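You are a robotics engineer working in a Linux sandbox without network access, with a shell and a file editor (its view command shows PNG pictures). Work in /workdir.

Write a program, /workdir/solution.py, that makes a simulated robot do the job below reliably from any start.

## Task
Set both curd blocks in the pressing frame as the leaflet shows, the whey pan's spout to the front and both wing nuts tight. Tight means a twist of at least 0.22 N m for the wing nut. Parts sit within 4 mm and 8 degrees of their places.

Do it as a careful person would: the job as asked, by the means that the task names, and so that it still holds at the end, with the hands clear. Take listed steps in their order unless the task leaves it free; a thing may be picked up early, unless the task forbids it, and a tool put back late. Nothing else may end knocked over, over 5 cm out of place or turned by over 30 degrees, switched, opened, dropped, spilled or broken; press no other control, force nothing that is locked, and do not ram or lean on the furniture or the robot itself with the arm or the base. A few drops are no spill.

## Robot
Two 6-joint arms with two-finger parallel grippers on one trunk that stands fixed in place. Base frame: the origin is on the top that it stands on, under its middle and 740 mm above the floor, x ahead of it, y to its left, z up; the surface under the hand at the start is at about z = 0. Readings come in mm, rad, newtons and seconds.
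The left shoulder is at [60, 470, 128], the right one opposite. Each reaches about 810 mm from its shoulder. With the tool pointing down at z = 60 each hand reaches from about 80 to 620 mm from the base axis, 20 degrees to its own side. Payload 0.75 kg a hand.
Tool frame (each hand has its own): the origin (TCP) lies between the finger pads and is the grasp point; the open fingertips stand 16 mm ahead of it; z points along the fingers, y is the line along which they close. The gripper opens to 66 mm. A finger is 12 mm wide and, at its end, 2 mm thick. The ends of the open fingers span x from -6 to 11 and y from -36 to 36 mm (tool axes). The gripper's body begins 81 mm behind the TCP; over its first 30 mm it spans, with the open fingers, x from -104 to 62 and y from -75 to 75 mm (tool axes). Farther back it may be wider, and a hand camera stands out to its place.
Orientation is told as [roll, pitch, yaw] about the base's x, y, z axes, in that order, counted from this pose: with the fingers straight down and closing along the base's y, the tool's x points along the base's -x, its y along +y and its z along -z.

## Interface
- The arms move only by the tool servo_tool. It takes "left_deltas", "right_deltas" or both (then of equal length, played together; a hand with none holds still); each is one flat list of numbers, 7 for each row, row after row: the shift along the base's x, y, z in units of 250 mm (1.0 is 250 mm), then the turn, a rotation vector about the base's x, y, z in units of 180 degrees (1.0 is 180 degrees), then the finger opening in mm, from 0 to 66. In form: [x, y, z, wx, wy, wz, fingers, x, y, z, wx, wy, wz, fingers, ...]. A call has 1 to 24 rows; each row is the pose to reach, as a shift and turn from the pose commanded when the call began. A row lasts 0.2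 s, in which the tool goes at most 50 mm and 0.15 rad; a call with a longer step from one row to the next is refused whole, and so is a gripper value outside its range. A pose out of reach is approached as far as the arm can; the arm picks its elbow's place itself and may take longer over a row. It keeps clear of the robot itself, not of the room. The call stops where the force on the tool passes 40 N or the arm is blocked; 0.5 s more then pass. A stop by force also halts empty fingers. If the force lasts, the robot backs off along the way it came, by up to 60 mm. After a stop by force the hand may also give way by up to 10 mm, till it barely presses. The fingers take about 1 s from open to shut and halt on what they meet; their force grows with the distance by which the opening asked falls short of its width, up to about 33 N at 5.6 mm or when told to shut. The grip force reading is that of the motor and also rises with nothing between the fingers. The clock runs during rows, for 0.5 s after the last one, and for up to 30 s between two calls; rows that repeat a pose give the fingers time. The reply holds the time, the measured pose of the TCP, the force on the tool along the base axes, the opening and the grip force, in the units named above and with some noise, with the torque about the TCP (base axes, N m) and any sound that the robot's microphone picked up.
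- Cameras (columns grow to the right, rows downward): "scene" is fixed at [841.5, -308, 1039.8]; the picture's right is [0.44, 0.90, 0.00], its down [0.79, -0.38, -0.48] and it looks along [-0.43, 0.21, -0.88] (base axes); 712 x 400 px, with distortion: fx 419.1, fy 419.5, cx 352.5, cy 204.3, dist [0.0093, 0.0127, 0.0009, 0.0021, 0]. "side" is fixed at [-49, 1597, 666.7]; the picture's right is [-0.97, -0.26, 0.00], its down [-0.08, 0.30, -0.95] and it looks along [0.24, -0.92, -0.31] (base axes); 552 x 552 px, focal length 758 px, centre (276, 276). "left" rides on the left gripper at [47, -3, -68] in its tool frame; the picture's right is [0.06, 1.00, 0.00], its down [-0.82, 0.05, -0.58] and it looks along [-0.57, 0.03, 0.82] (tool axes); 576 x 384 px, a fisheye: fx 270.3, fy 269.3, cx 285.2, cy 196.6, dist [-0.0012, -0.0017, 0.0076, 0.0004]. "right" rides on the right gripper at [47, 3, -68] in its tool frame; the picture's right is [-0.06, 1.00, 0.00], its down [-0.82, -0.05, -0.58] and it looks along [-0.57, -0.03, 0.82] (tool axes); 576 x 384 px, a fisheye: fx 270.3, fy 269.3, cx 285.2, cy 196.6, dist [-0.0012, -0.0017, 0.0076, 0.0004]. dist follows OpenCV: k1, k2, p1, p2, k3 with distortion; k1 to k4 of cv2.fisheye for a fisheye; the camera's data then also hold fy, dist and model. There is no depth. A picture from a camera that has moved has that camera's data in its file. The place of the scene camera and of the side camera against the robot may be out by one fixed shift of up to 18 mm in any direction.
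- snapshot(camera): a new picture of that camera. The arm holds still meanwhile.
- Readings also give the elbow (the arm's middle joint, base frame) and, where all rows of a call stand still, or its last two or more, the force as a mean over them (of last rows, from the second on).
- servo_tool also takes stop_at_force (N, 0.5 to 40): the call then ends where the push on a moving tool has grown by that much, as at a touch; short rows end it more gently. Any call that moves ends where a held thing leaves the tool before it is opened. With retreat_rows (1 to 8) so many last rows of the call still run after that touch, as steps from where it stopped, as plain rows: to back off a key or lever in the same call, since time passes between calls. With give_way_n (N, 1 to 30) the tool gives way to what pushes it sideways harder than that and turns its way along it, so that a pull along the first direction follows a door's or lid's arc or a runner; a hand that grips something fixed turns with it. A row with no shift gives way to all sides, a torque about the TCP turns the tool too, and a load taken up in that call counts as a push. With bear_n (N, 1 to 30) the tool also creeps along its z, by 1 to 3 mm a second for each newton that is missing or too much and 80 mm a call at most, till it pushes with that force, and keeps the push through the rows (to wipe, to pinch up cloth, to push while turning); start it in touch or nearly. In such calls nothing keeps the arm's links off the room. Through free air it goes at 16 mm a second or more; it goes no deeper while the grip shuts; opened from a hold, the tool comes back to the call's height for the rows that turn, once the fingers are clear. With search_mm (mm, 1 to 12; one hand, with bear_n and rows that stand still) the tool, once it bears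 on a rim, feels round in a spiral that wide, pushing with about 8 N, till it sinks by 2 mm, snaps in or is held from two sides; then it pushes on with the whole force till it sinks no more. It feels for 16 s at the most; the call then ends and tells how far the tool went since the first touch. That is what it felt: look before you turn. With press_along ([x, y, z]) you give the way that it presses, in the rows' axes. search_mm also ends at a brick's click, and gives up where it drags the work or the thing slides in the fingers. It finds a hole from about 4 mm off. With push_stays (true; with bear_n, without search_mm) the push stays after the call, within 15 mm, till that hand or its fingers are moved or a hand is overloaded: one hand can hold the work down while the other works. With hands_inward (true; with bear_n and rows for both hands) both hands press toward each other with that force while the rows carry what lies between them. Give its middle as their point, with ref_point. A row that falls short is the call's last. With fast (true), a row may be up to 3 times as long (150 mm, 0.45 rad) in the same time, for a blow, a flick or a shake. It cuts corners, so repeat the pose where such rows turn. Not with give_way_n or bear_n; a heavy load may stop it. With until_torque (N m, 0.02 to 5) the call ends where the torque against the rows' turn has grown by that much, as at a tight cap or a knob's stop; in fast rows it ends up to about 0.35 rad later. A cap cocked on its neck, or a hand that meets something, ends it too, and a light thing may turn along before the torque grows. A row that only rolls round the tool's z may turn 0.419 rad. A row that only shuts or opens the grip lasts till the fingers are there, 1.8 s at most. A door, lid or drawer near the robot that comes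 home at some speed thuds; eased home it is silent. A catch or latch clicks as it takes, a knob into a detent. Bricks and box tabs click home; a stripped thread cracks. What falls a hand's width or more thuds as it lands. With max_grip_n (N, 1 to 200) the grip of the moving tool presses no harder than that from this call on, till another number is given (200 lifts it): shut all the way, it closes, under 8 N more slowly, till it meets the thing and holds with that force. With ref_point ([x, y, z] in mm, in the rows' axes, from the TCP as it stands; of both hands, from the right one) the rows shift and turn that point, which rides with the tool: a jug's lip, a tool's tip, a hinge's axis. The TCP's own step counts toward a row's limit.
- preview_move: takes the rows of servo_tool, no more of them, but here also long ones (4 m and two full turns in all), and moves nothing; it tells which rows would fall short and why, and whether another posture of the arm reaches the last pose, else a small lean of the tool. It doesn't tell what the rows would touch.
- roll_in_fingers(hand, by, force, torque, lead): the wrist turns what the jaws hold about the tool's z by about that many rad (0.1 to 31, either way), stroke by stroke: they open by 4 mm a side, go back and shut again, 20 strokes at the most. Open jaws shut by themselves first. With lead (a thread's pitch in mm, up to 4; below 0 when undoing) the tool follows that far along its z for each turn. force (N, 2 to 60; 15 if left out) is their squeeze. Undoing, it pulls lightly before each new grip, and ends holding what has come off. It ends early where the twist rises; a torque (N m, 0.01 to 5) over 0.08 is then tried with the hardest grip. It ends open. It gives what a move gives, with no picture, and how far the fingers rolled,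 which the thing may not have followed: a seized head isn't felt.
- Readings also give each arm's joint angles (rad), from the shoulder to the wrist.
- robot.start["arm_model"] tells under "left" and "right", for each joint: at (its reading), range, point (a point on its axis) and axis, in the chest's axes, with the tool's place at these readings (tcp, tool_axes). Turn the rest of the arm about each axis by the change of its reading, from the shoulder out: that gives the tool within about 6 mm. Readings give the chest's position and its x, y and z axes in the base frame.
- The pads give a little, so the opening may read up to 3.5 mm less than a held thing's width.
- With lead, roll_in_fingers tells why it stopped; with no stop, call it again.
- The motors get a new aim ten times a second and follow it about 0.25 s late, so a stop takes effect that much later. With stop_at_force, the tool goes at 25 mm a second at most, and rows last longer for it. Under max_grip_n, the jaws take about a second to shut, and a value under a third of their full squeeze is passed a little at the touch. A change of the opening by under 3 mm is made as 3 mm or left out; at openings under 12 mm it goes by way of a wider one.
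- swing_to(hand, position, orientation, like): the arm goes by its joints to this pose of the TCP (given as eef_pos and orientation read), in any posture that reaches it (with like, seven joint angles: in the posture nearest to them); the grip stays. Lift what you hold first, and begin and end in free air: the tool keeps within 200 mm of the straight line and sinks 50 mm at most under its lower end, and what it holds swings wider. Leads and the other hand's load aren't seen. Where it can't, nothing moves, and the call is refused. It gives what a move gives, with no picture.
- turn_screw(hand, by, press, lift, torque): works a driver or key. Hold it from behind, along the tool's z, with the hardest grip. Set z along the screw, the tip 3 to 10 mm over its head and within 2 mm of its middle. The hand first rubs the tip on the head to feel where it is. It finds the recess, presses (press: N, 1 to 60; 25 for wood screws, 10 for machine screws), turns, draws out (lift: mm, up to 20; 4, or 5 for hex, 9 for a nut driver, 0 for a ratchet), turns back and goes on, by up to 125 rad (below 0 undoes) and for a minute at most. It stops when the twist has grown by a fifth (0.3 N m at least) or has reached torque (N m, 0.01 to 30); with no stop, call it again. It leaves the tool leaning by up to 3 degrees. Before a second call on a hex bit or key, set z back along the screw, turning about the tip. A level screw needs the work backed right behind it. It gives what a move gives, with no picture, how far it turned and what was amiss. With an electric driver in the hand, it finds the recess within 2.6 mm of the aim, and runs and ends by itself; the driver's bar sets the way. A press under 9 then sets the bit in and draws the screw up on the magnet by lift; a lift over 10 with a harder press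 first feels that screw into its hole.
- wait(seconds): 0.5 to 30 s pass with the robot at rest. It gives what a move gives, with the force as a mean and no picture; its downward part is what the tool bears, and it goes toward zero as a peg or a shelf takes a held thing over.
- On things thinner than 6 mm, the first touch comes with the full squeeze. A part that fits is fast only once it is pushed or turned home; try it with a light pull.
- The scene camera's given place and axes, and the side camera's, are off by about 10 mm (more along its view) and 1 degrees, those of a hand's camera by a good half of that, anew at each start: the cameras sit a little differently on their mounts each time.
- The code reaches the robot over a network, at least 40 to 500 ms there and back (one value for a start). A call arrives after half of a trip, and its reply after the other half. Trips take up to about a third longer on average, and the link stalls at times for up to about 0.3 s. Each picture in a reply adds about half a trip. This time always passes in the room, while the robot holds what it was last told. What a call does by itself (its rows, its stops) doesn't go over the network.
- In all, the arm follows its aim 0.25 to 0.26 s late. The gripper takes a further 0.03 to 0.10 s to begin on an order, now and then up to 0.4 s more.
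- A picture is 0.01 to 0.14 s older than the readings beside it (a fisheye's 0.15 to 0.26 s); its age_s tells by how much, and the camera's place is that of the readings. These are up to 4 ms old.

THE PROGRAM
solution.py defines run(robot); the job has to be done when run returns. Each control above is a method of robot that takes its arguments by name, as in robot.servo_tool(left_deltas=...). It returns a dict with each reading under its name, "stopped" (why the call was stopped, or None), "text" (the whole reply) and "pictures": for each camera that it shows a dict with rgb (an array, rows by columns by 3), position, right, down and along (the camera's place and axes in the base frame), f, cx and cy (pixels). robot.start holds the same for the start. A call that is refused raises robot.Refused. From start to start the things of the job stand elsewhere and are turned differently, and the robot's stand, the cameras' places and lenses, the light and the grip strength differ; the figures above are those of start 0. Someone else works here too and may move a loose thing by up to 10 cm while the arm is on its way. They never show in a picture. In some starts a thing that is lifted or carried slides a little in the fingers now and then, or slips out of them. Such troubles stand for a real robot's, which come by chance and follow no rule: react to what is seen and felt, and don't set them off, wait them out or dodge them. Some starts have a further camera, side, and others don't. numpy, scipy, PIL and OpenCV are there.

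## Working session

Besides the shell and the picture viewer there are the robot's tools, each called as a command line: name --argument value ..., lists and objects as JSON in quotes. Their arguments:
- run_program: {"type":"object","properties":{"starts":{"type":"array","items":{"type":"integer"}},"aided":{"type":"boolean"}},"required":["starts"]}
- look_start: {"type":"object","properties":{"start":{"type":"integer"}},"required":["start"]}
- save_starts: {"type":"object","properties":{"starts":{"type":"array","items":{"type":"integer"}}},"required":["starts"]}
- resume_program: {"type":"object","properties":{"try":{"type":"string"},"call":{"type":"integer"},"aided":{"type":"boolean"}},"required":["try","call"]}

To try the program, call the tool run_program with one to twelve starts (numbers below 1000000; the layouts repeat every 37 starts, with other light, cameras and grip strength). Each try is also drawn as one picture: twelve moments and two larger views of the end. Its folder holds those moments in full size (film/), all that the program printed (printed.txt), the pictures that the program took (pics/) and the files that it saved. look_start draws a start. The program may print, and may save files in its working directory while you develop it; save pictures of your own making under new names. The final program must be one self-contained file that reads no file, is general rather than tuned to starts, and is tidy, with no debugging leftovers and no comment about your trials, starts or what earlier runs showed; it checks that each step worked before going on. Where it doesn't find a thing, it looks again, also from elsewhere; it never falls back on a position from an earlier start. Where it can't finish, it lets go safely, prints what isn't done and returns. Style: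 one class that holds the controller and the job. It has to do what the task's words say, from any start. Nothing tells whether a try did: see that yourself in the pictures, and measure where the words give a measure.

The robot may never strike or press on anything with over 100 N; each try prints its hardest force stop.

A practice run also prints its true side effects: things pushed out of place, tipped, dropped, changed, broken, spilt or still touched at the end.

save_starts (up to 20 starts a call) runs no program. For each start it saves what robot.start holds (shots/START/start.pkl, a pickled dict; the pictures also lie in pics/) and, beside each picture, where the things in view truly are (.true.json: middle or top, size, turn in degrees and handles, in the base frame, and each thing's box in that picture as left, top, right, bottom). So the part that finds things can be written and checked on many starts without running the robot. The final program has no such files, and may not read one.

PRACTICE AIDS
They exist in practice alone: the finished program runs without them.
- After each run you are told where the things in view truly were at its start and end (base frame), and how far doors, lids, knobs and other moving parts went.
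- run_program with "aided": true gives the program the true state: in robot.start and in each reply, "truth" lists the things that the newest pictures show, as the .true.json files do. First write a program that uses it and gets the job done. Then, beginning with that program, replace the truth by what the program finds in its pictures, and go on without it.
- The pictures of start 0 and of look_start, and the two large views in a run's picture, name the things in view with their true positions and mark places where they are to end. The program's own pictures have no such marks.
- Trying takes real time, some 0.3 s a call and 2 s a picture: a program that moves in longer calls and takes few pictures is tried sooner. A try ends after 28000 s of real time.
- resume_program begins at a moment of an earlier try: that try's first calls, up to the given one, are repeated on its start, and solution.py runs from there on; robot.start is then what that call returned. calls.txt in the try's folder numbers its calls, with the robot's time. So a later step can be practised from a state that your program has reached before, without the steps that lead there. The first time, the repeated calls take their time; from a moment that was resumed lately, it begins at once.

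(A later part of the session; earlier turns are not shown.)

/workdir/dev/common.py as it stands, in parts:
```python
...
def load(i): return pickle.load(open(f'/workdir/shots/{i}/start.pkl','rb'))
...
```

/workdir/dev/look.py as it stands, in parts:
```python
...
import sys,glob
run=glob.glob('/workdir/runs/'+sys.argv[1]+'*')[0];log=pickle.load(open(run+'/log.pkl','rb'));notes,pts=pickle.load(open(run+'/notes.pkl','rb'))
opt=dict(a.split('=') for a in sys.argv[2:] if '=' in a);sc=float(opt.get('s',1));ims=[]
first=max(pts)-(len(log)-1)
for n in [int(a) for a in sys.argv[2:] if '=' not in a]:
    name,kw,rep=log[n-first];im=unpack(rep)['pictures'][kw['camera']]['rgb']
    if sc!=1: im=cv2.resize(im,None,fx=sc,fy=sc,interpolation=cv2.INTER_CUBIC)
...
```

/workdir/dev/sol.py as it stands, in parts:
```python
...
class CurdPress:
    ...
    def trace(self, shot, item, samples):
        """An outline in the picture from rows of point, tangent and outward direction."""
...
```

run_program --starts '[1,2,3,4,5,6,7,8,9,14,17,31]'

```text
start 1: the program ran to its end; ended at 664 s after 396 calls; force stops 0; side effects: none; picture: runs/019_start1/film.png
truly, at the start (base frame, mm): whey pan middle [257.0, 140.0, 9.0], turned -106.0 degrees; mould guide middle [423.0, 239.0, 15.0], turned -101.0 degrees; baby mould middle [328.0, -337.0, 33.0], turned 87.0 degrees; curd block middle [497.0, -235.0, 23.0], turned -121.0 degrees; mould follower middle [231.0, -458.0, 18.0], turned 85.0 degrees; press spring middle [343.0, -571.0, 20.0], turned -125.0 degrees; spring pad middle [210.0, 433.0, 9.0], turned -17.0 degrees; baby mould middle [410.0, -468.0, 33.0], turned 42.0 degrees; curd block middle [412.0, -376.0, 23.0], turned -102.0 degrees; mould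 follower middle [506.0, -46.0, 18.0], turned -40.0 degrees; press spring middle [239.0, -69.0, 20.0], turned 18.0 degrees; spring pad middle [431.0, 407.0, 9.0], turned 114.0 degrees; pressing bar middle [524.0, 184.0, 9.0], turned -95.0 degrees; wing nut middle [172.0, -203.0, 13.0], turned -83.0 degrees; wing nut middle [144.0, -296.0, 13.0], turned 128.0 degrees
truly, at the end (base frame, mm): whey pan middle [354.0, -40.0, 29.0], turned -90.0 degrees; mould guide middle [371.0, -41.0, 39.0], turned -90.0 degrees; baby mould middle [372.0, -90.0, 57.0], turned 100.0 degrees; curd block middle [371.0, 7.0, 51.0], turned -87.0 degrees; mould follower middle [231.0, -458.0, 18.0], turned 85.0 degrees; press spring middle [343.0, -571.0, 20.0], turned -125.0 degrees; spring pad middle [210.0, 433.0, 9.0], turned -17.0 degrees; baby mould middle [371.0, 7.0, 57.0], turned 102.0 degrees; curd block middle [373.0, -91.0, 51.0], turned -59.0 degrees; mould follower middle [506.0, -46.0, 18.0], turned -40.0 degrees; press spring middle [239.0, -69.0, 20.0], turned 18.0 degrees; spring pad middle [431.0, 407.0, 9.0], turned 114.0 degrees; pressing bar middle [524.0, 184.0, 9.0], turned -95.0 degrees; wing nut middle [172.0, -203.0, 13.0], turned -83.0 degrees; wing nut middle [144.0, -296.0, 13.0], turned 128.0 degrees
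27 frame [367.5 -39.4] 0
204 put failed guide
204 put failed guide
204 put failed guide
338 not seated curd
343 take failed curd
Not done: not found: curd
calls 396 cpu 68

start 2: the program ran to its end; ended at 663 s after 355 calls; force stops 0; side effects: none; picture: runs/019_start2/film.png
truly, at the start (base frame, mm): whey pan middle [293.0, 230.0, 9.0], turned -90.0 degrees; mould guide middle [493.0, 210.0, 15.0], turned -89.0 degrees; baby mould middle [419.0, -386.0, 33.0], turned 77.0 degrees; curd block middle [314.0, -284.0, 23.0], turned -94.0 degrees; mould follower middle [196.0, -30.0, 18.0], turned 157.0 degrees; press spring middle [295.0, -194.0, 20.0], turned 129.0 degrees; spring pad middle [193.0, 325.0, 9.0], turned -119.0 degrees; baby mould middle [500.0, -477.0, 33.0], turned 152.0 degrees; curd block middle [438.0, -295.0, 23.0], turned -100.0 degrees; mould follower middle [405.0, -567.0, 18.0], turned -85.0 degrees; press spring middle [205.0, -434.0, 20.0], turned 109.0 degrees; spring pad middle [275.0, 4.0, 9.0], turned 85.0 degrees; pressing bar middle [481.0, 386.0, 9.0], turned -170.0 degrees; wing nut middle [171.0, -199.0, 13.0], turned -108.0 degrees; wing nut middle [237.0, -271.0, 13.0], turned -43.0 degrees; leaflet middle [630.0, -119.0, 133.0], turned -80.0 degrees
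truly, at the end (base frame, mm): whey pan middle [353.0, -41.0, 29.0], turned -90.0 degrees; mould guide middle [371.0, -40.0, 39.0], turned -90.0 degrees; baby mould middle [371.0, -89.0, 57.0], turned 107.0 degrees; curd block middle [372.0, 9.0, 97.0], turned -64.0 degrees; mould follower middle [196.0, -30.0, 18.0], turned 157.0 degrees; press spring middle [295.0, -194.0, 20.0], turned 129.0 degrees; spring pad middle [193.0, 325.0, 9.0], turned -119.0 degrees; baby mould middle [370.0, 9.0, 57.0], turned -149.0 degrees; curd block middle [370.0, 10.0, 51.0], turned -72.0 degrees; mould follower middle [405.0, -567.0, 18.0], turned -85.0 degrees; press spring middle [205.0, -434.0, 20.0], turned 109.0 degrees; spring pad middle [275.0, 4.0, 9.0], turned 85.0 degrees; pressing bar middle [481.0, 386.0, 9.0], turned -170.0 degrees; wing nut middle [171.0, -199.0, 13.0], turned -108.0 degrees; wing nut middle [237.0, -271.0, 13.0], turned -43.0 degrees
27 frame [370.5 -42.2] 0
176 not seated curd
208 take failed curd
221 refound curd [361.2  13.5  29.9] -> [447.5 -63.6  -0. ] lean 0
224 take failed curd
250 take failed curd
276 take failed curd
302 take failed curd
Not done: not found: curd
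calls 355 cpu 59

start 3: the program ran to its end; ended at 784 s after 341 calls; force stops 0; side effects: none; picture: runs/019_start3/film.png
truly, at the start (base frame, mm): whey pan middle [296.0, 330.0, 9.0], turned -88.0 degrees; mould guide middle [420.0, 353.0, 15.0], turned -96.0 degrees; baby mould middle [577.0, -303.0, 33.0], turned -125.0 degrees; curd block middle [534.0, -45.0, 23.0], turned -97.0 degrees; mould follower middle [143.0, 17.0, 18.0], turned 113.0 degrees; press spring middle [292.0, -40.0, 20.0], turned -175.0 degrees; spring pad middle [67.0, 299.0, 9.0], turned -68.0 degrees; baby mould middle [343.0, -185.0, 33.0], turned 179.0 degrees; curd block middle [449.0, -275.0, 23.0], turned -110.0 degrees; mould follower middle [173.0, -307.0, 18.0], turned 145.0 degrees; press spring middle [381.0, -384.0, 20.0], turned 165.0 degrees; spring pad middle [355.0, 585.0, 9.0], turned -72.0 degrees; pressing bar middle [527.0, 242.0, 9.0], turned -99.0 degrees; wing nut middle [204.0, -138.0, 13.0], turned -117.0 degrees; wing nut middle [269.0, -171.0, 13.0], turned -114.0 degrees
truly, at the end (base frame, mm): whey pan middle [354.0, 60.0, 29.0], turned -90.0 degrees; mould guide middle [370.0, 61.0, 39.0], turned -90.0 degrees; baby mould middle [369.0, 110.0, 57.0], turned -50.0 degrees; curd block middle [368.0, 109.0, 97.0], turned -42.0 degrees; mould follower middle [143.0, 17.0, 18.0], turned 113.0 degrees; press spring middle [292.0, -40.0, 20.0], turned -175.0 degrees; spring pad middle [67.0, 299.0, 9.0], turned -68.0 degrees; baby mould middle [370.0, 12.0, 57.0], turned -61.0 degrees; curd block middle [368.0, 111.0, 51.0], turned -47.0 degrees; mould follower middle [173.0, -307.0, 18.0], turned 145.0 degrees; press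 spring middle [381.0, -384.0, 20.0], turned 165.0 degrees; spring pad middle [355.0, 585.0, 9.0], turned -72.0 degrees; pressing bar middle [527.0, 242.0, 9.0], turned -99.0 degrees; wing nut middle [204.0, -138.0, 13.0], turned -117.0 degrees; wing nut middle [269.0, -171.0, 13.0], turned -114.0 degrees
27 frame [373.4  60.8] 0
90 take failed mould
92 refound mould [ 581.7 -302.3   -0. ] -> [ 503.2 -334.7    0. ] lean 0
171 TEXT stopped in row 11 (right hand): the held thing left the tool; the commanded pose is now the measured one
171 put failed curd
172 LOST curd [232.1   2.  175.5]
186 refound curd [232.1   2.    0. ] -> [ 452.  -264.7   -0. ] lean 0
240 not seated curd
255 put failed curd
300 not seated curd
302 take failed curd
315 refound curd [379.8 115.1  26.4] -> [408.9 206.6  -0. ] lean 0
318 take failed curd
340 take failed curd
Not done: the curd does not go into its seat
calls 341 cpu 70

start 4: the program ran to its end; ended at 699 s after 351 calls; force stops 0; side effects: none; picture: runs/019_start4/film.png
truly, at the start (base frame, mm): whey pan middle [242.0, 311.0, 9.0], turned -84.0 degrees; mould guide middle [439.0, 277.0, 15.0], turned -84.0 degrees; baby mould middle [682.0, -295.0, 33.0], turned 126.0 degrees; curd block middle [330.0, -164.0, 23.0], turned -58.0 degrees; mould follower middle [250.0, 136.0, 18.0], turned -56.0 degrees; press spring middle [574.0, -245.0, 20.0], turned -11.0 degrees; spring pad middle [261.0, 526.0, 9.0], turned -131.0 degrees; baby mould middle [200.0, -387.0, 33.0], turned -57.0 degrees; curd block middle [421.0, -223.0, 23.0], turned 107.0 degrees; mould follower middle [368.0, -379.0, 18.0], turned -77.0 degrees; press spring middle [223.0, 28.0, 20.0], turned -8.0 degrees; spring pad middle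 [357.0, 410.0, 9.0], turned 27.0 degrees; pressing bar middle [580.0, 425.0, 9.0], turned -64.0 degrees; wing nut middle [210.0, -124.0, 13.0], turned -62.0 degrees; wing nut middle [222.0, -208.0, 13.0], turned -123.0 degrees
truly, at the end (base frame, mm): whey pan middle [388.0, 60.0, 29.0], turned 90.0 degrees; mould guide middle [370.0, 61.0, 39.0], turned -90.0 degrees; baby mould middle [369.0, 108.0, 57.0], turned 171.0 degrees; curd block middle [371.0, 15.0, 51.0], turned -38.0 degrees; mould follower middle [368.0, 108.0, 92.0], turned -35.0 degrees; press spring middle [574.0, -245.0, 20.0], turned -11.0 degrees; spring pad middle [261.0, 526.0, 9.0], turned -131.0 degrees; baby mould middle [371.0, 13.0, 57.0], turned 76.0 degrees; curd block middle [368.0, 108.0, 51.0], turned -172.0 degrees; mould follower middle [368.0, -379.0, 18.0], turned -77.0 degrees; press spring middle [223.0, 28.0, 20.0], turned -8.0 degrees; spring pad middle [357.0, 410.0, 9.0], turned 27.0 degrees; pressing bar middle [580.0, 425.0, 9.0], turned -64.0 degrees; wing nut middle [210.0, -124.0, 13.0], turned -62.0 degrees; wing nut middle [222.0, -208.0, 13.0], turned -123.0 degrees
27 frame [374.1  59.1] -0
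288 not seated follower
296 TEXT stopped in row 7 (left hand): the held thing left the tool; the commanded pose is now the measured one
296 LOST follower [373.6 109.3 112.6]
Not done: not found: follower
calls 351 cpu 59

start 5: the program ran to its end; ended at 710 s after 311 calls; force stops 0; side effects: none; picture: runs/019_start5/film.png
truly, at the start (base frame, mm): whey pan middle [327.0, 351.0, 9.0], turned -95.0 degrees; mould guide middle [196.0, 129.0, 15.0], turned 158.0 degrees; baby mould middle [454.0, -424.0, 33.0], turned -2.0 degrees; curd block middle [362.0, -148.0, 23.0], turned -106.0 degrees; mould follower middle [467.0, -141.0, 18.0], turned -72.0 degrees; press spring middle [280.0, -236.0, 20.0], turned 17.0 degrees; spring pad middle [165.0, 367.0, 9.0], turned -180.0 degrees; baby mould middle [127.0, -346.0, 33.0], turned 64.0 degrees; curd block middle [377.0, -268.0, 23.0], turned -65.0 degrees; mould follower middle [653.0, -245.0, 18.0], turned 99.0 degrees; press spring middle [670.0, -167.0, 20.0], turned -133.0 degrees; spring pad middle [305.0, 522.0, 9.0], turned -135.0 degrees; pressing bar middle [508.0, 296.0, 9.0], turned -103.0 degrees; wing nut middle [231.0, -35.0, 13.0], turned 131.0 degrees; wing nut middle [277.0, -140.0, 13.0], turned 82.0 degrees
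truly, at the end (base frame, mm): whey pan middle [353.0, 59.0, 29.0], turned -90.0 degrees; mould guide middle [371.0, 58.0, 39.0], turned -91.0 degrees; baby mould middle [372.0, 105.0, 57.0], turned -3.0 degrees; curd block middle [372.0, 9.0, 51.0], turned -88.0 degrees; mould follower middle [467.0, -141.0, 18.0], turned -72.0 degrees; press spring middle [280.0, -236.0, 20.0], turned 17.0 degrees; spring pad middle [165.0, 367.0, 9.0], turned -180.0 degrees; baby mould middle [371.0, 10.0, 57.0], turned 94.0 degrees; curd block middle [373.0, 104.0, 51.0], turned 5.0 degrees; mould follower middle [653.0, -245.0, 18.0], turned 99.0 degrees; press spring middle [670.0, -167.0, 20.0], turned -133.0 degrees; spring pad middle [305.0, 522.0, 9.0], turned -135.0 degrees; pressing bar middle [508.0, 296.0, 9.0], turned -103.0 degrees; wing nut middle [231.0, -35.0, 13.0], turned 131.0 degrees; wing nut middle [277.0, -140.0, 13.0], turned 82.0 degrees
27 frame [362.1  66.1] -0
243 not seated curd
256 take failed curd
264 take failed curd
272 take failed curd
280 take failed curd
290 take failed curd
300 take failed curd
309 take failed curd
Not done: the curd does not go into its seat
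calls 311 cpu 80

start 6: the program ran to its end; ended at 542 s after 268 calls; force stops 0; side effects: none; picture: runs/019_start6/film.png
truly, at the start (base frame, mm): whey pan middle [263.0, 233.0, 9.0], turned -103.0 degrees; mould guide middle [492.0, -102.0, 15.0], turned 63.0 degrees; baby mould middle [343.0, -263.0, 33.0], turned 11.0 degrees; curd block middle [452.0, -251.0, 23.0], turned -64.0 degrees; mould follower middle [560.0, -339.0, 18.0], turned 105.0 degrees; press spring middle [223.0, -127.0, 20.0], turned 146.0 degrees; spring pad middle [264.0, 79.0, 9.0], turned 82.0 degrees; baby mould middle [428.0, -447.0, 33.0], turned -87.0 degrees; curd block middle [451.0, -346.0, 23.0], turned 161.0 degrees; mould follower middle [245.0, -432.0, 18.0], turned -161.0 degrees; press spring middle [669.0, -325.0, 20.0], turned 118.0 degrees; spring pad middle [530.0, 241.0, 9.0], turned 95.0 degrees; pressing bar middle [361.0, 435.0, 9.0], turned -1.0 degrees; wing nut middle [161.0, -134.0, 13.0], turned -128.0 degrees; wing nut middle [143.0, -302.0, 13.0], turned -70.0 degrees
truly, at the end (base frame, mm): whey pan middle [353.0, -40.0, 29.0], turned -90.0 degrees; mould guide middle [369.0, -39.0, 39.0], turned 90.0 degrees; baby mould middle [368.0, -86.0, 57.0], turned 27.0 degrees; curd block middle [369.0, 10.0, 51.0], turned -50.0 degrees; mould follower middle [560.0, -339.0, 18.0], turned 105.0 degrees; press spring middle [223.0, -127.0, 20.0], turned 146.0 degrees; spring pad middle [264.0, 79.0, 9.0], turned 82.0 degrees; baby mould middle [370.0, 9.0, 57.0], turned -24.0 degrees; curd block middle [367.0, -85.0, 51.0], turned -170.0 degrees; mould follower middle [245.0, -432.0, 18.0], turned -161.0 degrees; press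 spring middle [669.0, -325.0, 20.0], turned 118.0 degrees; spring pad middle [530.0, 241.0, 9.0], turned 95.0 degrees; pressing bar middle [361.0, 435.0, 9.0], turned -1.0 degrees; wing nut middle [161.0, -134.0, 13.0], turned -128.0 degrees; wing nut middle [143.0, -302.0, 13.0], turned -70.0 degrees
27 frame [378.5 -39.9] 1
195 not seated curd
203 take failed curd
213 take failed curd
216 take failed curd
Not done: not found: curd
calls 268 cpu 49

start 7: the program ran to its end; ended at 674 s after 340 calls; force stops 0; side effects: none; picture: runs/019_start7/film.png
truly, at the start (base frame, mm): whey pan middle [165.0, 218.0, 9.0], turned -108.0 degrees; mould guide middle [480.0, 265.0, 15.0], turned -83.0 degrees; baby mould middle [473.0, -523.0, 33.0], turned -3.0 degrees; curd block middle [460.0, -246.0, 23.0], turned 106.0 degrees; mould follower middle [127.0, -21.0, 18.0], turned 119.0 degrees; press spring middle [270.0, -450.0, 20.0], turned 77.0 degrees; spring pad middle [365.0, 310.0, 9.0], turned 26.0 degrees; baby mould middle [491.0, -433.0, 33.0], turned -25.0 degrees; curd block middle [518.0, -342.0, 23.0], turned 168.0 degrees; mould follower middle [280.0, -234.0, 18.0], turned -3.0 degrees; press spring middle [465.0, -180.0, 20.0], turned 35.0 degrees; spring pad middle [407.0, 409.0, 9.0], turned -32.0 degrees; pressing bar middle [471.0, 23.0, 9.0], turned -87.0 degrees; wing nut middle [192.0, -228.0, 13.0], turned -87.0 degrees; wing nut middle [259.0, -388.0, 13.0], turned -82.0 degrees
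truly, at the end (base frame, mm): whey pan middle [354.0, -41.0, 29.0], turned -90.0 degrees; mould guide middle [370.0, -41.0, 39.0], turned 91.0 degrees; baby mould middle [371.0, -88.0, 57.0], turned 32.0 degrees; curd block middle [368.0, 7.0, 97.0], turned 124.0 degrees; mould follower middle [127.0, -21.0, 18.0], turned 119.0 degrees; press spring middle [270.0, -450.0, 20.0], turned 77.0 degrees; spring pad middle [365.0, 310.0, 9.0], turned 26.0 degrees; baby mould middle [369.0, 6.0, 57.0], turned 38.0 degrees; curd block middle [368.0, 5.0, 51.0], turned -159.0 degrees; mould follower middle [280.0, -234.0, 18.0], turned -3.0 degrees; press spring middle [465.0, -180.0, 20.0], turned 35.0 degrees; spring pad middle [407.0, 409.0, 9.0], turned -32.0 degrees; pressing bar middle [471.0, 23.0, 9.0], turned -87.0 degrees; wing nut middle [192.0, -228.0, 13.0], turned -87.0 degrees; wing nut middle [259.0, -388.0, 13.0], turned -82.0 degrees
27 frame [371.4 -42. ] 0
250 not seated curd
278 take failed curd
Not done: not found: curd
calls 340 cpu 63

start 8: the program ran to its end; ended at 814 s after 464 calls; force stops 0; side effects: none; picture: runs/019_start8/film.png
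truly, at the start (base frame, mm): whey pan middle [212.0, 287.0, 9.0], turned -52.0 degrees; mould guide middle [420.0, 349.0, 15.0], turned -97.0 degrees; baby mould middle [468.0, 6.0, 33.0], turned -178.0 degrees; curd block middle [427.0, -181.0, 23.0], turned -62.0 degrees; mould follower middle [163.0, -102.0, 18.0], turned -3.0 degrees; press spring middle [116.0, -326.0, 20.0], turned 48.0 degrees; spring pad middle [200.0, 451.0, 9.0], turned -32.0 degrees; baby mould middle [372.0, -374.0, 33.0], turned 115.0 degrees; curd block middle [419.0, -282.0, 23.0], turned 93.0 degrees; mould follower middle [663.0, -254.0, 18.0], turned 36.0 degrees; press spring middle [277.0, -67.0, 20.0], turned -154.0 degrees; spring pad middle [392.0, 532.0, 9.0], turned -75.0 degrees; pressing bar middle [540.0, 337.0, 9.0], turned 90.0 degrees; wing nut middle [326.0, -173.0, 13.0], turned 150.0 degrees; wing nut middle [356.0, -256.0, 13.0], turned -81.0 degrees
truly, at the end (base frame, mm): whey pan middle [353.0, 61.0, 29.0], turned -90.0 degrees; mould guide middle [370.0, 61.0, 39.0], turned -89.0 degrees; baby mould middle [371.0, 109.0, 57.0], turned -87.0 degrees; curd block middle [371.0, 12.0, 51.0], turned -34.0 degrees; mould follower middle [370.0, 109.0, 92.0], turned 117.0 degrees; press spring middle [116.0, -326.0, 20.0], turned 48.0 degrees; spring pad middle [200.0, 451.0, 9.0], turned -32.0 degrees; baby mould middle [370.0, 12.0, 57.0], turned -90.0 degrees; curd block middle [372.0, 109.0, 51.0], turned 165.0 degrees; mould follower middle [369.0, 13.0, 92.0], turned 20.0 degrees; press spring middle [269.0, -103.0, 14.0], turned 168.0 degrees; spring pad middle [392.0, 532.0, 9.0], turned -75.0 degrees; pressing bar middle [540.0, 337.0, 9.0], turned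 90.0 degrees; wing nut middle [326.0, -173.0, 13.0], turned 150.0 degrees; wing nut middle [356.0, -256.0, 13.0], turned -81.0 degrees
27 frame [369.   60.1] 0
35 TEXT stopped in row 9 (left hand): the held thing left the tool; the commanded pose is now the measured one
35 LOST pan [225.4 296.2  32.1]
39 refound pan [225.4 296.2   0. ] -> [229.  298.1  -0. ] lean 0
374 TEXT stopped in row 9 (left hand): the held thing left the tool; the commanded pose is now the measured one
374 LOST spring [273.8 -65.6  33.2]
409 refound spring [273.8 -65.6   0. ] -> [270.4 -92.   -0. ] lean 0
411 take failed spring
Not done: not found: spring
calls 464 cpu 71

start 9: the program ran to its end; ended at 1106 s after 662 calls; force stops 0; side effects: bp nut1 is still touched; picture: runs/019_start9/film.png
truly, at the start (base frame, mm): whey pan middle [152.0, 153.0, 9.0], turned -117.0 degrees; mould guide middle [321.0, 204.0, 15.0], turned -91.0 degrees; baby mould middle [176.0, -183.0, 33.0], turned -48.0 degrees; curd block middle [352.0, -296.0, 23.0], turned -122.0 degrees; mould follower middle [80.0, -313.0, 18.0], turned -13.0 degrees; press spring middle [240.0, -453.0, 20.0], turned -78.0 degrees; spring pad middle [151.0, 376.0, 9.0], turned -97.0 degrees; baby mould middle [388.0, -83.0, 33.0], turned -146.0 degrees; curd block middle [339.0, -378.0, 23.0], turned -92.0 degrees; mould follower middle [384.0, -487.0, 18.0], turned -53.0 degrees; press spring middle [440.0, -345.0, 20.0], turned -135.0 degrees; spring pad middle [475.0, 156.0, 9.0], turned -172.0 degrees; pressing bar middle [411.0, 137.0, 9.0], turned -89.0 degrees; wing nut middle [175.0, -327.0, 13.0], turned -117.0 degrees; wing nut middle [276.0, -346.0, 13.0], turned 112.0 degrees;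 leaflet middle [584.0, -90.0, 133.0], turned -90.0 degrees
truly, at the end (base frame, mm): whey pan middle [254.0, -90.0, 29.0], turned -90.0 degrees; mould guide middle [271.0, -89.0, 39.0], turned 90.0 degrees; baby mould middle [271.0, -137.0, 57.0], turned -50.0 degrees; curd block middle [269.0, -138.0, 51.0], turned -98.0 degrees; mould follower middle [272.0, -41.0, 92.0], turned -28.0 degrees; press spring middle [271.0, -41.0, 106.0], turned -17.0 degrees; spring pad middle [272.0, -139.0, 127.0], turned 68.0 degrees; baby mould middle [272.0, -40.0, 57.0], turned -132.0 degrees; curd block middle [272.0, -41.0, 51.0], turned -41.0 degrees; mould follower middle [271.0, -138.0, 92.0], turned 11.0 degrees; press spring middle [271.0, -139.0, 106.0], turned -90.0 degrees; spring pad middle [271.0, -41.0, 127.0], turned 157.0 degrees; pressing bar middle [270.0, -89.0, 146.0], turned -90.0 degrees; wing nut middle [270.0, -198.0, 167.0], turned 29.0 degrees; wing nut middle [268.0, 5.0, 238.0], turned 20.0 degrees; leaflet middle [584.0, -90.0, 133.0], turned -90.0 degrees
 stretched; short by 34.0 mm and 0.017 rad)
645 TEXT right hand out of reach, approached as far as the arm can: row 1 (row 1: the arm is stretched; short by 40.0 mm and 0.017 rad)
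647 TEXT right hand out of reach, approached as far as the arm can: row 1 (row 1: the arm is stretched; short by 42.0 mm and 0.017 rad)
649 TEXT right hand out of reach, approached as far as the arm can: row 1 (row 1: the arm is stretched; short by 36.0 mm and 0.017 rad)
651 TEXT right hand out of reach, approached as far as the arm can: row 1 (row 1: the arm is stretched; short by 35.0 mm and 0.017 rad)
653 TEXT right hand out of reach, approached as far as the arm can: row 1 (row 1: the arm is stretched; short by 38.0 mm and 0.017 rad)
655 TEXT right hand out of reach, approached as far as the arm can: row 1 (row 1: the arm is stretched; short by 39.0 mm and 0.017 rad)
657 TEXT right hand out of reach, approached as far as the arm can: row 1 (row 1: the arm is stretched; short by 45.0 mm and 0.017 rad)
659 TEXT right hand out of reach, approached as far as the arm can: row 1 (row 1: the arm is stretched; short by 44.0 mm and 0.017 rad)
Not done: row 1 steps farther than a row can; nothing moved
Traceback (most recent call last):
  File "solution.py", line 1752, in run
    try: c.run()
         ~~~~~^^
  File "solution.py", line 1652, in run
    self.park(arm)
    ~~~~~~~~~^^^^^
  File "solution.py", line 1295, in park
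    self.go(arm, rest)
    ~~~~~~~^^^^^^^^^^^
  File "solution.py", line 1290, in go
    return bool(legs) and not self.travel(arm, *zip(legs, PACES), **options)
                              ~~~~~~~~~~~^^^^^^^^^^^^^^^^^^^^^^^^^^^^^^^^^^^
  File "solution.py", line 1087, in travel
    return self.follow(arm, rows[1:], **options) if rows[1:] else None
           ~~~~~~~~~~~^^^^^^^^^^^^^^^^^^^^^^^^^^
  File "solution.py", line 1046, in follow
    stopped = self.command(arm, [chain(arm.side, aim)[6] for aim in aims], arm.fingers, **options)
  File "solution.py", line 1017, in command
    reply = self.robot.servo_tool(
  File "solution.py", line 1664, in call
    rep=getattr(s.r,name)(**kw);s.log.append((name,kw,rep));return rep
Refused: row 1 steps farther than a row can; nothing moved
calls 660 cpu 89

start 14: the program ran to its end; ended at 1220 s after 749 calls; force stops 1, the hardest at 40 N; side effects: none; picture: runs/019_start14/film.png
truly, at the start (base frame, mm): whey pan middle [254.0, 132.0, 9.0], turned -114.0 degrees; mould guide middle [413.0, 384.0, 15.0], turned -106.0 degrees; baby mould middle [260.0, -160.0, 33.0], turned 11.0 degrees; curd block middle [323.0, -275.0, 23.0], turned -120.0 degrees; mould follower middle [367.0, -466.0, 18.0], turned -122.0 degrees; press spring middle [219.0, -413.0, 20.0], turned -83.0 degrees; spring pad middle [138.0, 345.0, 9.0], turned 40.0 degrees; baby mould middle [489.0, -131.0, 33.0], turned -100.0 degrees; curd block middle [421.0, -290.0, 23.0], turned -97.0 degrees; mould follower middle [43.0, -244.0, 18.0], turned 64.0 degrees; press spring middle [288.0, -427.0, 20.0], turned -134.0 degrees; spring pad middle [597.0, 152.0, 9.0], turned 109.0 degrees; pressing bar middle [534.0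, 176.0, 9.0], turned -90.0 degrees; wing nut middle [169.0, -173.0, 13.0], turned -125.0 degrees; wing nut middle [305.0, -352.0, 13.0], turned -70.0 degrees; leaflet middle [677.0, -99.0, 133.0], turned -92.0 degrees
truly, at the end (base frame, mm): whey pan middle [353.0, -39.0, 29.0], turned -90.0 degrees; mould guide middle [370.0, -40.0, 39.0], turned -91.0 degrees; baby mould middle [369.0, -88.0, 57.0], turned -5.0 degrees; curd block middle [368.0, -87.0, 51.0], turned -101.0 degrees; mould follower middle [370.0, -88.0, 92.0], turned -77.0 degrees; press spring middle [369.0, -88.0, 106.0], turned -56.0 degrees; spring pad middle [369.0, 7.0, 127.0], turned -170.0 degrees; baby mould middle [371.0, 7.0, 57.0], turned -68.0 degrees; curd block middle [372.0, 6.0, 51.0], turned -63.0 degrees; mould follower middle [371.0, 6.0, 92.0], turned 38.0 degrees; press spring middle [370.0, 7.0, 106.0], turned -77.0 degrees; spring pad middle [368.0, -88.0, 127.0], turned 80.0 degrees; pressing bar middle [371.0, -41.0, 146.0], turned -90.0 degrees; wing nut middle [370.0, -148.0, 175.0], turned 105.0 degrees; wing nut middle [305.0, -352.0, 13.0], turned -70.0 degrees
TEXT stops so far: 1, the hardest at 40 N
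667 TEXT stops so far: 1, the hardest at 40 N
669 TEXT stops so far: 1, the hardest at 40 N
671 TEXT stops so far: 1, the hardest at 40 N
673 TEXT stops so far: 1, the hardest at 40 N
674 put failed nut
675 TEXT stops so far: 1, the hardest at 40 N
677 TEXT stops so far: 1, the hardest at 40 N
679 TEXT stops so far: 1, the hardest at 40 N
681 TEXT stops so far: 1, the hardest at 40 N
683 TEXT stops so far: 1, the hardest at 40 N
685 TEXT stops so far: 1, the hardest at 40 N
687 TEXT stops so far: 1, the hardest at 40 N
689 TEXT stops so far: 1, the hardest at 40 N
691 TEXT stops so far: 1, the hardest at 40 N
693 TEXT stops so far: 1, the hardest at 40 N
694 TEXT stops so far: 1, the hardest at 40 N
695 TEXT stops so far: 1, the hardest at 40 N
696 TEXT stops so far: 1, the hardest at 40 N
697 TEXT stops so far: 1, the hardest at 40 N
698 TEXT stops so far: 1, the hardest at 40 N / stopped in row 7 (right hand): the held thing left the tool; the commanded pose is now the measured one
698 LOST nut [ 368.6 -151.9  173.7]
699 TEXT stops so far: 1, the hardest at 40 N
701 TEXT stops so far: 1, the hardest at 40 N
702 TEXT stops so far: 1, the hardest at 40 N
704 TEXT stops so far: 1, the hardest at 40 N
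706 TEXT stops so far: 1, the hardest at 40 N
708 TEXT stops so far: 1, the hardest at 40 N
710 TEXT stops so far: 1, the hardest at 40 N
712 TEXT stops so far: 1, the hardest at 40 N
714 TEXT stops so far: 1, the hardest at 40 N
716 TEXT stops so far: 1, the hardest at 40 N
717 TEXT stops so far: 1, the hardest at 40 N
719 TEXT stops so far: 1, the hardest at 40 N
721 TEXT stops so far: 1, the hardest at 40 N
722 TEXT stops so far: 1, the hardest at 40 N
724 TEXT stops so far: 1, the hardest at 40 N
725 TEXT stops so far: 1, the hardest at 40 N
727 TEXT stops so far: 1, the hardest at 40 N
728 TEXT stops so far: 1, the hardest at 40 N
730 TEXT stops so far: 1, the hardest at 40 N
731 TEXT stops so far: 1, the hardest at 40 N
733 TEXT stops so far: 1, the hardest at 40 N
734 TEXT stops so far: 1, the hardest at 40 N
736 TEXT stops so far: 1, the hardest at 40 N
738 TEXT stops so far: 1, the hardest at 40 N
740 TEXT stops so far: 1, the hardest at 40 N
742 TEXT stops so far: 1, the hardest at 40 N
743 TEXT stops so far: 1, the hardest at 40 N
745 TEXT stops so far: 1, the hardest at 40 N
747 TEXT stops so far: 1, the hardest at 40 N
Not done: not found: nut
749 TEXT stops so far: 1, the hardest at 40 N
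calls 749 cpu 104

start 17: the program ran to its end; ended at 943 s after 567 calls; force stops 0; side effects: none; picture: runs/019_start17/film.png
truly, at the start (base frame, mm): whey pan middle [265.0, 364.0, 9.0], turned -94.0 degrees; mould guide middle [500.0, -25.0, 15.0], turned -70.0 degrees; baby mould middle [493.0, -177.0, 33.0], turned -135.0 degrees; curd block middle [336.0, -171.0, 23.0], turned 179.0 degrees; mould follower middle [134.0, 13.0, 18.0], turned -93.0 degrees; press spring middle [263.0, -204.0, 20.0], turned 80.0 degrees; spring pad middle [297.0, 207.0, 9.0], turned 99.0 degrees; baby mould middle [402.0, -354.0, 33.0], turned -152.0 degrees; curd block middle [310.0, -263.0, 23.0], turned -96.0 degrees; mould follower middle [175.0, -283.0, 18.0], turned -144.0 degrees; press spring middle [522.0, -270.0, 20.0], turned 123.0 degrees; spring pad middle [403.0, 218.0, 9.0], turned -78.0 degrees; pressing bar middle [628.0, 389.0, 9.0], turned -105.0 degrees; wing nut middle [267.0, -46.0, 13.0], turned -96.0 degrees; wing nut middle [179.0, -135.0, 13.0], turned -69.0 degrees
truly, at the end (base frame, mm): whey pan middle [353.0, 59.0, 29.0], turned -90.0 degrees; mould guide middle [370.0, 58.0, 39.0], turned 91.0 degrees; baby mould middle [369.0, 107.0, 57.0], turned -134.0 degrees; curd block middle [371.0, 9.0, 51.0], turned -175.0 degrees; mould follower middle [369.0, 107.0, 92.0], turned -78.0 degrees; press spring middle [263.0, -204.0, 20.0], turned 80.0 degrees; spring pad middle [297.0, 207.0, 9.0], turned 99.0 degrees; baby mould middle [371.0, 10.0, 57.0], turned 0.0 degrees; curd block middle [368.0, 109.0, 51.0], turned -38.0 degrees; mould follower middle [371.0, 9.0, 92.0], turned 35.0 degrees; press spring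 middle [522.0, -270.0, 20.0], turned 123.0 degrees; spring pad middle [403.0, 218.0, 9.0], turned -78.0 degrees; pressing bar middle [628.0, 389.0, 9.0], turned -105.0 degrees; wing nut middle [267.0, -46.0, 13.0], turned -96.0 degrees; wing nut middle [179.0, -135.0, 13.0], turned -69.0 degrees
43 frame [371.   61.6] -0
185 take failed mould
363 not seated follower
426 not seated follower
466 not seated follower
498 not seated follower
507 TEXT stopped in row 9 (left hand): the held thing left the tool; the commanded pose is now the measured one
507 LOST follower [369.4  15.9 113.3]
Not done: not found: follower
calls 567 cpu 91

start 31: the program ran to its end; ended at 118 s after 50 calls; force stops 0; side effects: none; picture: runs/019_start31/film.png
truly, at the start (base frame, mm): whey pan middle [286.0, 198.0, 9.0], turned -72.0 degrees; mould guide middle [433.0, 140.0, 15.0], turned -94.0 degrees; baby mould middle [462.0, -94.0, 33.0], turned -22.0 degrees; curd block middle [470.0, -309.0, 23.0], turned -97.0 degrees; mould follower middle [167.0, -211.0, 18.0], turned 103.0 degrees; press spring middle [356.0, -511.0, 20.0], turned 31.0 degrees; spring pad middle [408.0, 290.0, 9.0], turned -77.0 degrees; baby mould middle [586.0, -415.0, 33.0], turned -166.0 degrees; curd block middle [380.0, -409.0, 23.0], turned -108.0 degrees; mould follower middle [257.0, -118.0, 18.0], turned -106.0 degrees; press spring middle [285.0, -425.0, 20.0], turned -101.0 degrees; spring pad middle [52.0, 80.0, 9.0], turned -154.0 degrees; pressing bar middle [536.0, 185.0, 9.0], turned -83.0 degrees; wing nut middle [336.0, -327.0, 13.0], turned -72.0 degrees; wing nut middle [183.0, -427.0, 13.0], turned -58.0 degrees
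truly, at the end (base frame, mm): whey pan middle [286.0, 198.0, 9.0], turned -72.0 degrees; mould guide middle [433.0, 140.0, 15.0], turned -94.0 degrees; baby mould middle [462.0, -94.0, 33.0], turned -22.0 degrees; curd block middle [470.0, -309.0, 23.0], turned -97.0 degrees; mould follower middle [167.0, -211.0, 18.0], turned 103.0 degrees; press spring middle [356.0, -511.0, 20.0], turned 31.0 degrees; spring pad middle [408.0, 290.0, 9.0], turned -77.0 degrees; baby mould middle [586.0, -415.0, 33.0], turned -166.0 degrees; curd block middle [380.0, -409.0, 23.0], turned -108.0 degrees; mould follower middle [257.0, -118.0, 18.0], turned -106.0 degrees; press spring middle [285.0, -425.0, 20.0], turned -101.0 degrees; spring pad middle [52.0, 80.0, 9.0], turned -154.0 degrees; pressing bar middle [536.0, 185.0, 9.0], turned -83.0 degrees; wing nut middle [336.0, -327.0, 13.0], turned -72.0 degrees; wing nut middle [183.0, -427.0, 13.0], turned -58.0 degrees
Not done: not found: nut
calls 50 cpu 19
```

```bash
cd /workdir/dev; export OPENBLAS_NUM_THREADS=1; cat > tr.sh <<'E'
#!/bin/bash
# tr.sh run_start from to [width]
awk -v a=$2 -v b=$3 '{n=$1+0} n>=a&&n<=b' /workdir/runs/$1/trace.txt | sed 's/stops so far: [^/]*//; s/  */ /g; s/\[ /[/g; s/ \]/]/g' | grep -v 'TEXT *$' | cut -c1-${4:-150}
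E
chmod +x tr.sh; ./tr.sh 019_start2 150 180; python - <<'E'
import re
s=open('look.py').read()
s=s.replace("run=glob.glob('/workdir/runs/'+sys.argv[1]+'*')[0];log=pickle.load(open(run+'/log.pkl','rb'));notes,pts=pickle.load(open(run+'/notes.pkl','rb'))\n","")
s=s.replace("first=max(pts)-(len(log)-1)\nfor n in [int(a) for a in sys.argv[2:] if '=' not in a]:\n","""for a in [a for a in sys.argv[1:] if '=' not in a]:
    if '_' in a:
        run='/workdir/runs/'+a.replace('_','_start');log=pickle.load(open(run+'/log.pkl','rb'));notes,pts=pickle.load(open(run+'/notes.pkl','rb'));first=max(pts)-(len(log)-1);continue
    n=int(a)
""")
open('look.py','w').write(s)
E
sed -i 's#/workdir/runs/$1/#/workdir/runs/${1/_/_start}/#' tr.sh; for s in 1 3 5 6 7; do grep -B3 -m1 "not seated curd" ../runs/019_start$s/trace.txt | cut -c1-150; done
```

```text
 150 look r curd sup 0.99 rel [68.3 -305.6 -28.1] lean 0.1 yaw 29.8 | fr94 le100 pa90 gu70 mo37 cu99
 152 look r curd sup 0.99 rel [68.2 -305.8 -28.1] lean 0.1 yaw 29.8 | fr91 le100 pa68 gu81 cu99
 153 glide err [0.1 0. 0.1] [0.1 0.2 -0.2] F [1.1 0.2 1.8] w 66.0 
 154 fingers 0 -> 46.0 F [0.4 1.4 2.6]
 155 glide err [-0.6 -0.5 -0.1] [-0.1 0. 0.] F [0.2 0.2 -3.6] w 45.7 
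 156 look r curd sup 0.64 rel [67.5 -304.4 1.1] lean 1.7 yaw 29.9 inhand [1.2 0.4 -0.6] [-1.6 -0.4 0.1] | fr94 le78 pa59 gu69 cu64
156 PUT [-23.3 16.1 -7.2 7.4]
 158 look r curd sup 0.77 rel [-0.9 -1.9 94.] lean 1.2 yaw 59.8 inhand [1.3 0.3 -0.2] [-2.1 0.7 0.2] | fr100 le100 pa98 ba95 gu90 mo96 mo79 cu77 pa99
 160 look r curd sup 0.79 rel [0.5 -0.6 74.9] lean 0.5 yaw 59.8 inhand [1.4 0.5 -0.1] [-2.6 1.1 0.4] | fr100 le100 pa98 ba97 gu91 mo91 mo81 cu79 pa100
 161 glide err [0.7 -1.2 -2.4] [-0.3 0.1 -0.1] F [-0.1 0.1 1.3] w 45.7 
 162 look r curd sup 0.75 rel [1.3 -1.2 63.9] lean 0.4 yaw 59.8 inhand [1.4 0.6 0.] [-2.9 1.4 0.4] | fr100 le100 pa98 ba98 gu89 mo97 mo76 cu75 pa100 p
 163 glide err [1.6 -0.8 -1.8] [-0.4 -0.2 -0.1] F [-6.1 -7.5 -3.5] w 45.7 
 164 look r curd sup 0.75 rel [2.3 -0.7 64.2] lean 0.5 yaw 59.8 inhand [1.4 0.7 0.1] [-3.1 1.4 0.5] | fr100 le100 pa98 ba98 gu88 mo90 mo75 cu75 pa100 
 165 glide err [1.1 -0.4 -1.2] [-0.3 -0. -0.2] F [4.2 5.2 -1.7] w 45.7 
 166 look r curd sup 0.74 rel [1.7 -0.2 64.6] lean 0.4 yaw 59.7 inhand [1.4 0.7 0.1] [-3.2 1.5 0.5] | fr100 le100 pa98 ba98 gu90 mo91 mo77 cu74 pa100 
 167 glide err [0.5 -0.3 0.7] [0.2 -0.3 -0.2] F [5.9 8.2 0.9] w 45.7 
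 168 look r curd sup 0.73 rel [1.3 0.5 66.7] lean 0.4 yaw 59.7 inhand [1.4 0.8 0.2] [-3.3 1.6 0.6] | fr100 le100 pa100 ba97 gu92 mo88 mo79 cu73 pa100 
 169 glide err [0.3 0.4 0.2] [0.1 -0. -0.3] F [1.3 1.2 1.4] w 45.7 
 170 look r curd sup 0.73 rel [1.1 1. 56.1] lean 0.2 yaw 59.6 inhand [1.4 0.8 0.2] [-3.4 1.8 0.6] | fr100 le100 pa98 ba98 gu88 mo95 mo75 cu73 pa100 pa
 171 glide err [0.4 -0.1 -0.5] [-0. 0.1 -0.3] F [0.6 0.9 1.4] w 45.7 
 172 fingers 64 -> 63.7 F [-2.1 -2.7 -0.6]
 173 glide err [1.1 -0.6 0.3] [0.1 -0.1 0.1] F [-0.4 0.5 -2.7] w 63.7 
 174 look r curd sup 0.84 rel [-1.9 7.2 2.7] lean 14.8 yaw -0.0 | fr99 le100 pa98 ba98 gu92 mo95 mo70 cu84 pa100
 175 glide err [-0. 0.2 -1.2] [-0.3 0.1 0.1] F [-6.4 -8.6 -3.6] w 63.7 
 176 look r curd sup 0.82 rel [-1. 8.1 2.2] lean 15.5 yaw -0.0 | fr100 le89 pa98 ba98 gu94 mo72 cu82 pa99
176 not seated curd
176 TAKE curd right tilt 16 cost 1.6 [310.2 -284.2 -0.]
 178 look r curd sup 0.96 rel [-57. -294. -26.9] lean 0.4 yaw 29.8 | fr85 le78 pa47 gu83 cu96 fo100 sp96 pa72
 180 look r curd sup 1.00 rel [-56.7 -293.9 -26.9] lean 0.4 yaw 29.8 | fr94 le95 pa73 cu100 fo100 sp91 pa72
   336 look r curd sup 0.85 rel [3.7 0.9 1. ] lean 10.5 yaw -0.0 | fr98 le74 pa87 ba100 gu73 mo63 mo45 cu77 cu85 fo100 sp84
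   337 glide err [ 0.6 -0.3 -2. ] [ 0.1 -0.  -0. ] F [-0.6 -0.9 -2.6] w 63.6 
   338 look r curd sup 0.86 rel [3.6 2.  1.3] lean 11.7 yaw -0.0 | fr99 le74 pa88 ba99 gu75 mo45 mo44 cu72 cu86 fo100 sp84 pa100
338 not seated curd
   238 look l curd sup 0.86 rel [ 4.9  3.8 -4. ] lean 10.1 yaw -0.0 | fr99 le74 pa88 ba100 gu92 mo85 mo96 cu86 cu91 sp62 nu98
   239 glide err [-0.9 -0.1 -1.2] [-0.1  0.  -0.1] F [ 0.   1.6 -3.5] w 64.4 
   240 look l curd sup 0.86 rel [ 3.3  4.  -5.3] lean 8.3 yaw 0.1 | fr99 le68 pa90 ba100 gu89 mo83 mo95 cu86 cu92 sp62 nu94
240 not seated curd
   241 look r curd sup 0.49 rel [ 3.3 -5.5  0. ] lean 5.4 yaw 0.0 | fr98 le71 pa83 ba96 gu73 mo73 mo53 cu37 cu49
   242 glide err [ 0.1 -0.8 -2.2] [-0.2  0.1 -0.1] F [-4.9 -8.3 -3. ] w 64.4 
   243 look r curd sup 0.43 rel [ 2.9 -5.5  0.2] lean 5.3 yaw 0.0 | fr97 le70 pa90 ba96 gu82 mo68 mo64 cu38 cu43
243 not seated curd
   193 look r curd sup 0.68 rel [1.7 0.9 1.6] lean 10.9 yaw -0.0 | fr97 le78 pa90 gu76 mo75 mo37 cu68 cu85 pa98 pa98
   194 glide err [-0.4 -0.4 -0.3] [-0.   0.1  0.1] F [-0.6 -0.5 -3.5] w 63.7 
   195 look r curd sup 0.75 rel [4.  2.1 1.6] lean 13.8 yaw -0.0 | fr96 le76 pa94 gu85 mo59 mo41 cu75 cu73 pa100 pa99
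195 not seated curd
   248 look r curd sup 0.32 rel [-1.4  1.8  0. ] lean 0.4 yaw 0.0 | fr70 le69 pa100 ba98 gu94 mo91 mo62 cu32
   249 glide err [-0.1  0.2 -3.3] [-0.3  0.2 -0. ] F [-3.5 -6.3 -2.3] w 64.5 
   250 look r curd sup 0.25 rel [-1.4  1.9  0. ] lean 0.4 yaw 0.0 | fr60 le67 pa99 ba97 gu93 mo90 mo69 cu25
250 not seated curd
```

```bash
cd /workdir/dev; export OPENBLAS_NUM_THREADS=1; python look.py 019_2 168 176 019_6 195 019_7 250 019_4 288 019_17 363 s=2 crop=138,90,438,300 cols=2; ./tr.sh 019_4 278 290;  ./tr.sh 019_17 358 363
```

```text
 278 look l follower sup 0.88 rel [-1.7 0.5 19.8] lean 1.0 yaw -44.8 inhand [-0.1 0.3 0.8] [-0.3 1.9 0.1] | fr95 le91 pa65 ba100 gu77 mo67 cu15 fo88 s
 279 glide err [0. 0.4 0.9] [-0.3 0.1 0.2] F [-4.7 4.9 -1.7] w 18.9 
 280 look l follower sup 0.90 rel [-0.6 -0.1 19.9] lean 1.6 yaw -44.8 inhand [0.3 -0. 0.3] [0.9 3. 0.1] | fr95 le91 pa64 ba100 gu72 mo58 cu56 fo90 sp9
 281 glide err [0.4 0.4 0.7] [0. 0.1 -0.] F [-5.7 5.6 -1.5] w 18.9 
 282 look l follower sup 0.82 rel [-1.7 1. 11.6] lean 2.9 yaw -44.9 inhand [-0.9 0.1 1.8] [1.3 6.1 0.1] | fr91 le93 pa62 ba89 gu76 mo79 fo82 sp92 nu89
 283 glide err [0.5 0.2 1.] [-0.1 -0.2 -0.] F [-6.5 5. -0.8] w 18.9 
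 284 fingers 34 -> 33.9 F [0.7 -0.3 1.4]
 285 glide err [-0.5 1.4 0.3] [-0.1 0.1 0.3] F [-0.4 0.5 -2.2] w 33.9 
 286 look l follower sup 0.85 rel [-1.4 1.4 6.7] lean 1.0 yaw -0.0 | fr92 le82 pa62 ba83 gu70 mo74 fo85 sp84 nu95
 287 glide err [0.2 0. -0.8] [-0.1 0. -0.2] F [-6.3 5.9 -3.6] w 33.9 
 288 look l follower sup 0.88 rel [-1.7 2.8 11.2] lean 9.2 yaw 0.1 | fr94 le73 pa63 ba100 gu74 mo91 fo88 sp98 nu91
288 not seated follower
288 TAKE follower left tilt 0 cost 0.4 [373.2 110.8 85.3]
 290 look l follower sup 0.80 rel [-1.6 2.2 11.5] lean 9.9 yaw -44.9 | fr90 le84 pa58 ba95 gu67 mo61 fo80 sp88 nu92
 358 glide err [-0. 0.3 -0.8] [-0.2 -0. -0.] F [1.2 -2.7 3.6] w 18.7 
 359 fingers 34 -> 33.7 F [1.4 -1.5 0.9]
 360 glide err [-0.7 0.7 -0.2] [-0. -0.1 0.] F [-0.6 0.5 -2.9] w 33.7 
 361 look l follower sup 0.82 rel [-0.9 1.5 6.7] lean 5.4 yaw 0.0 | fr99 le95 pa88 ba95 gu92 mo87 fo82 pa75 nu91 nu88
 362 glide err [1.7 0.2 0.7] [0.1 -0. -0.2] F [-7. 7.2 -4.2] w 33.7 
 363 look l follower sup 0.73 rel [-0.7 1.3 9.1] lean 5.1 yaw 0.1 | fr99 le90 pa91 ba94 gu86 mo88 fo73 fo100 pa90 nu97 nu93
363 not seated follower
363 TAKE follower left tilt 0 cost 0.4 [367.6 109.4 83.5]
```

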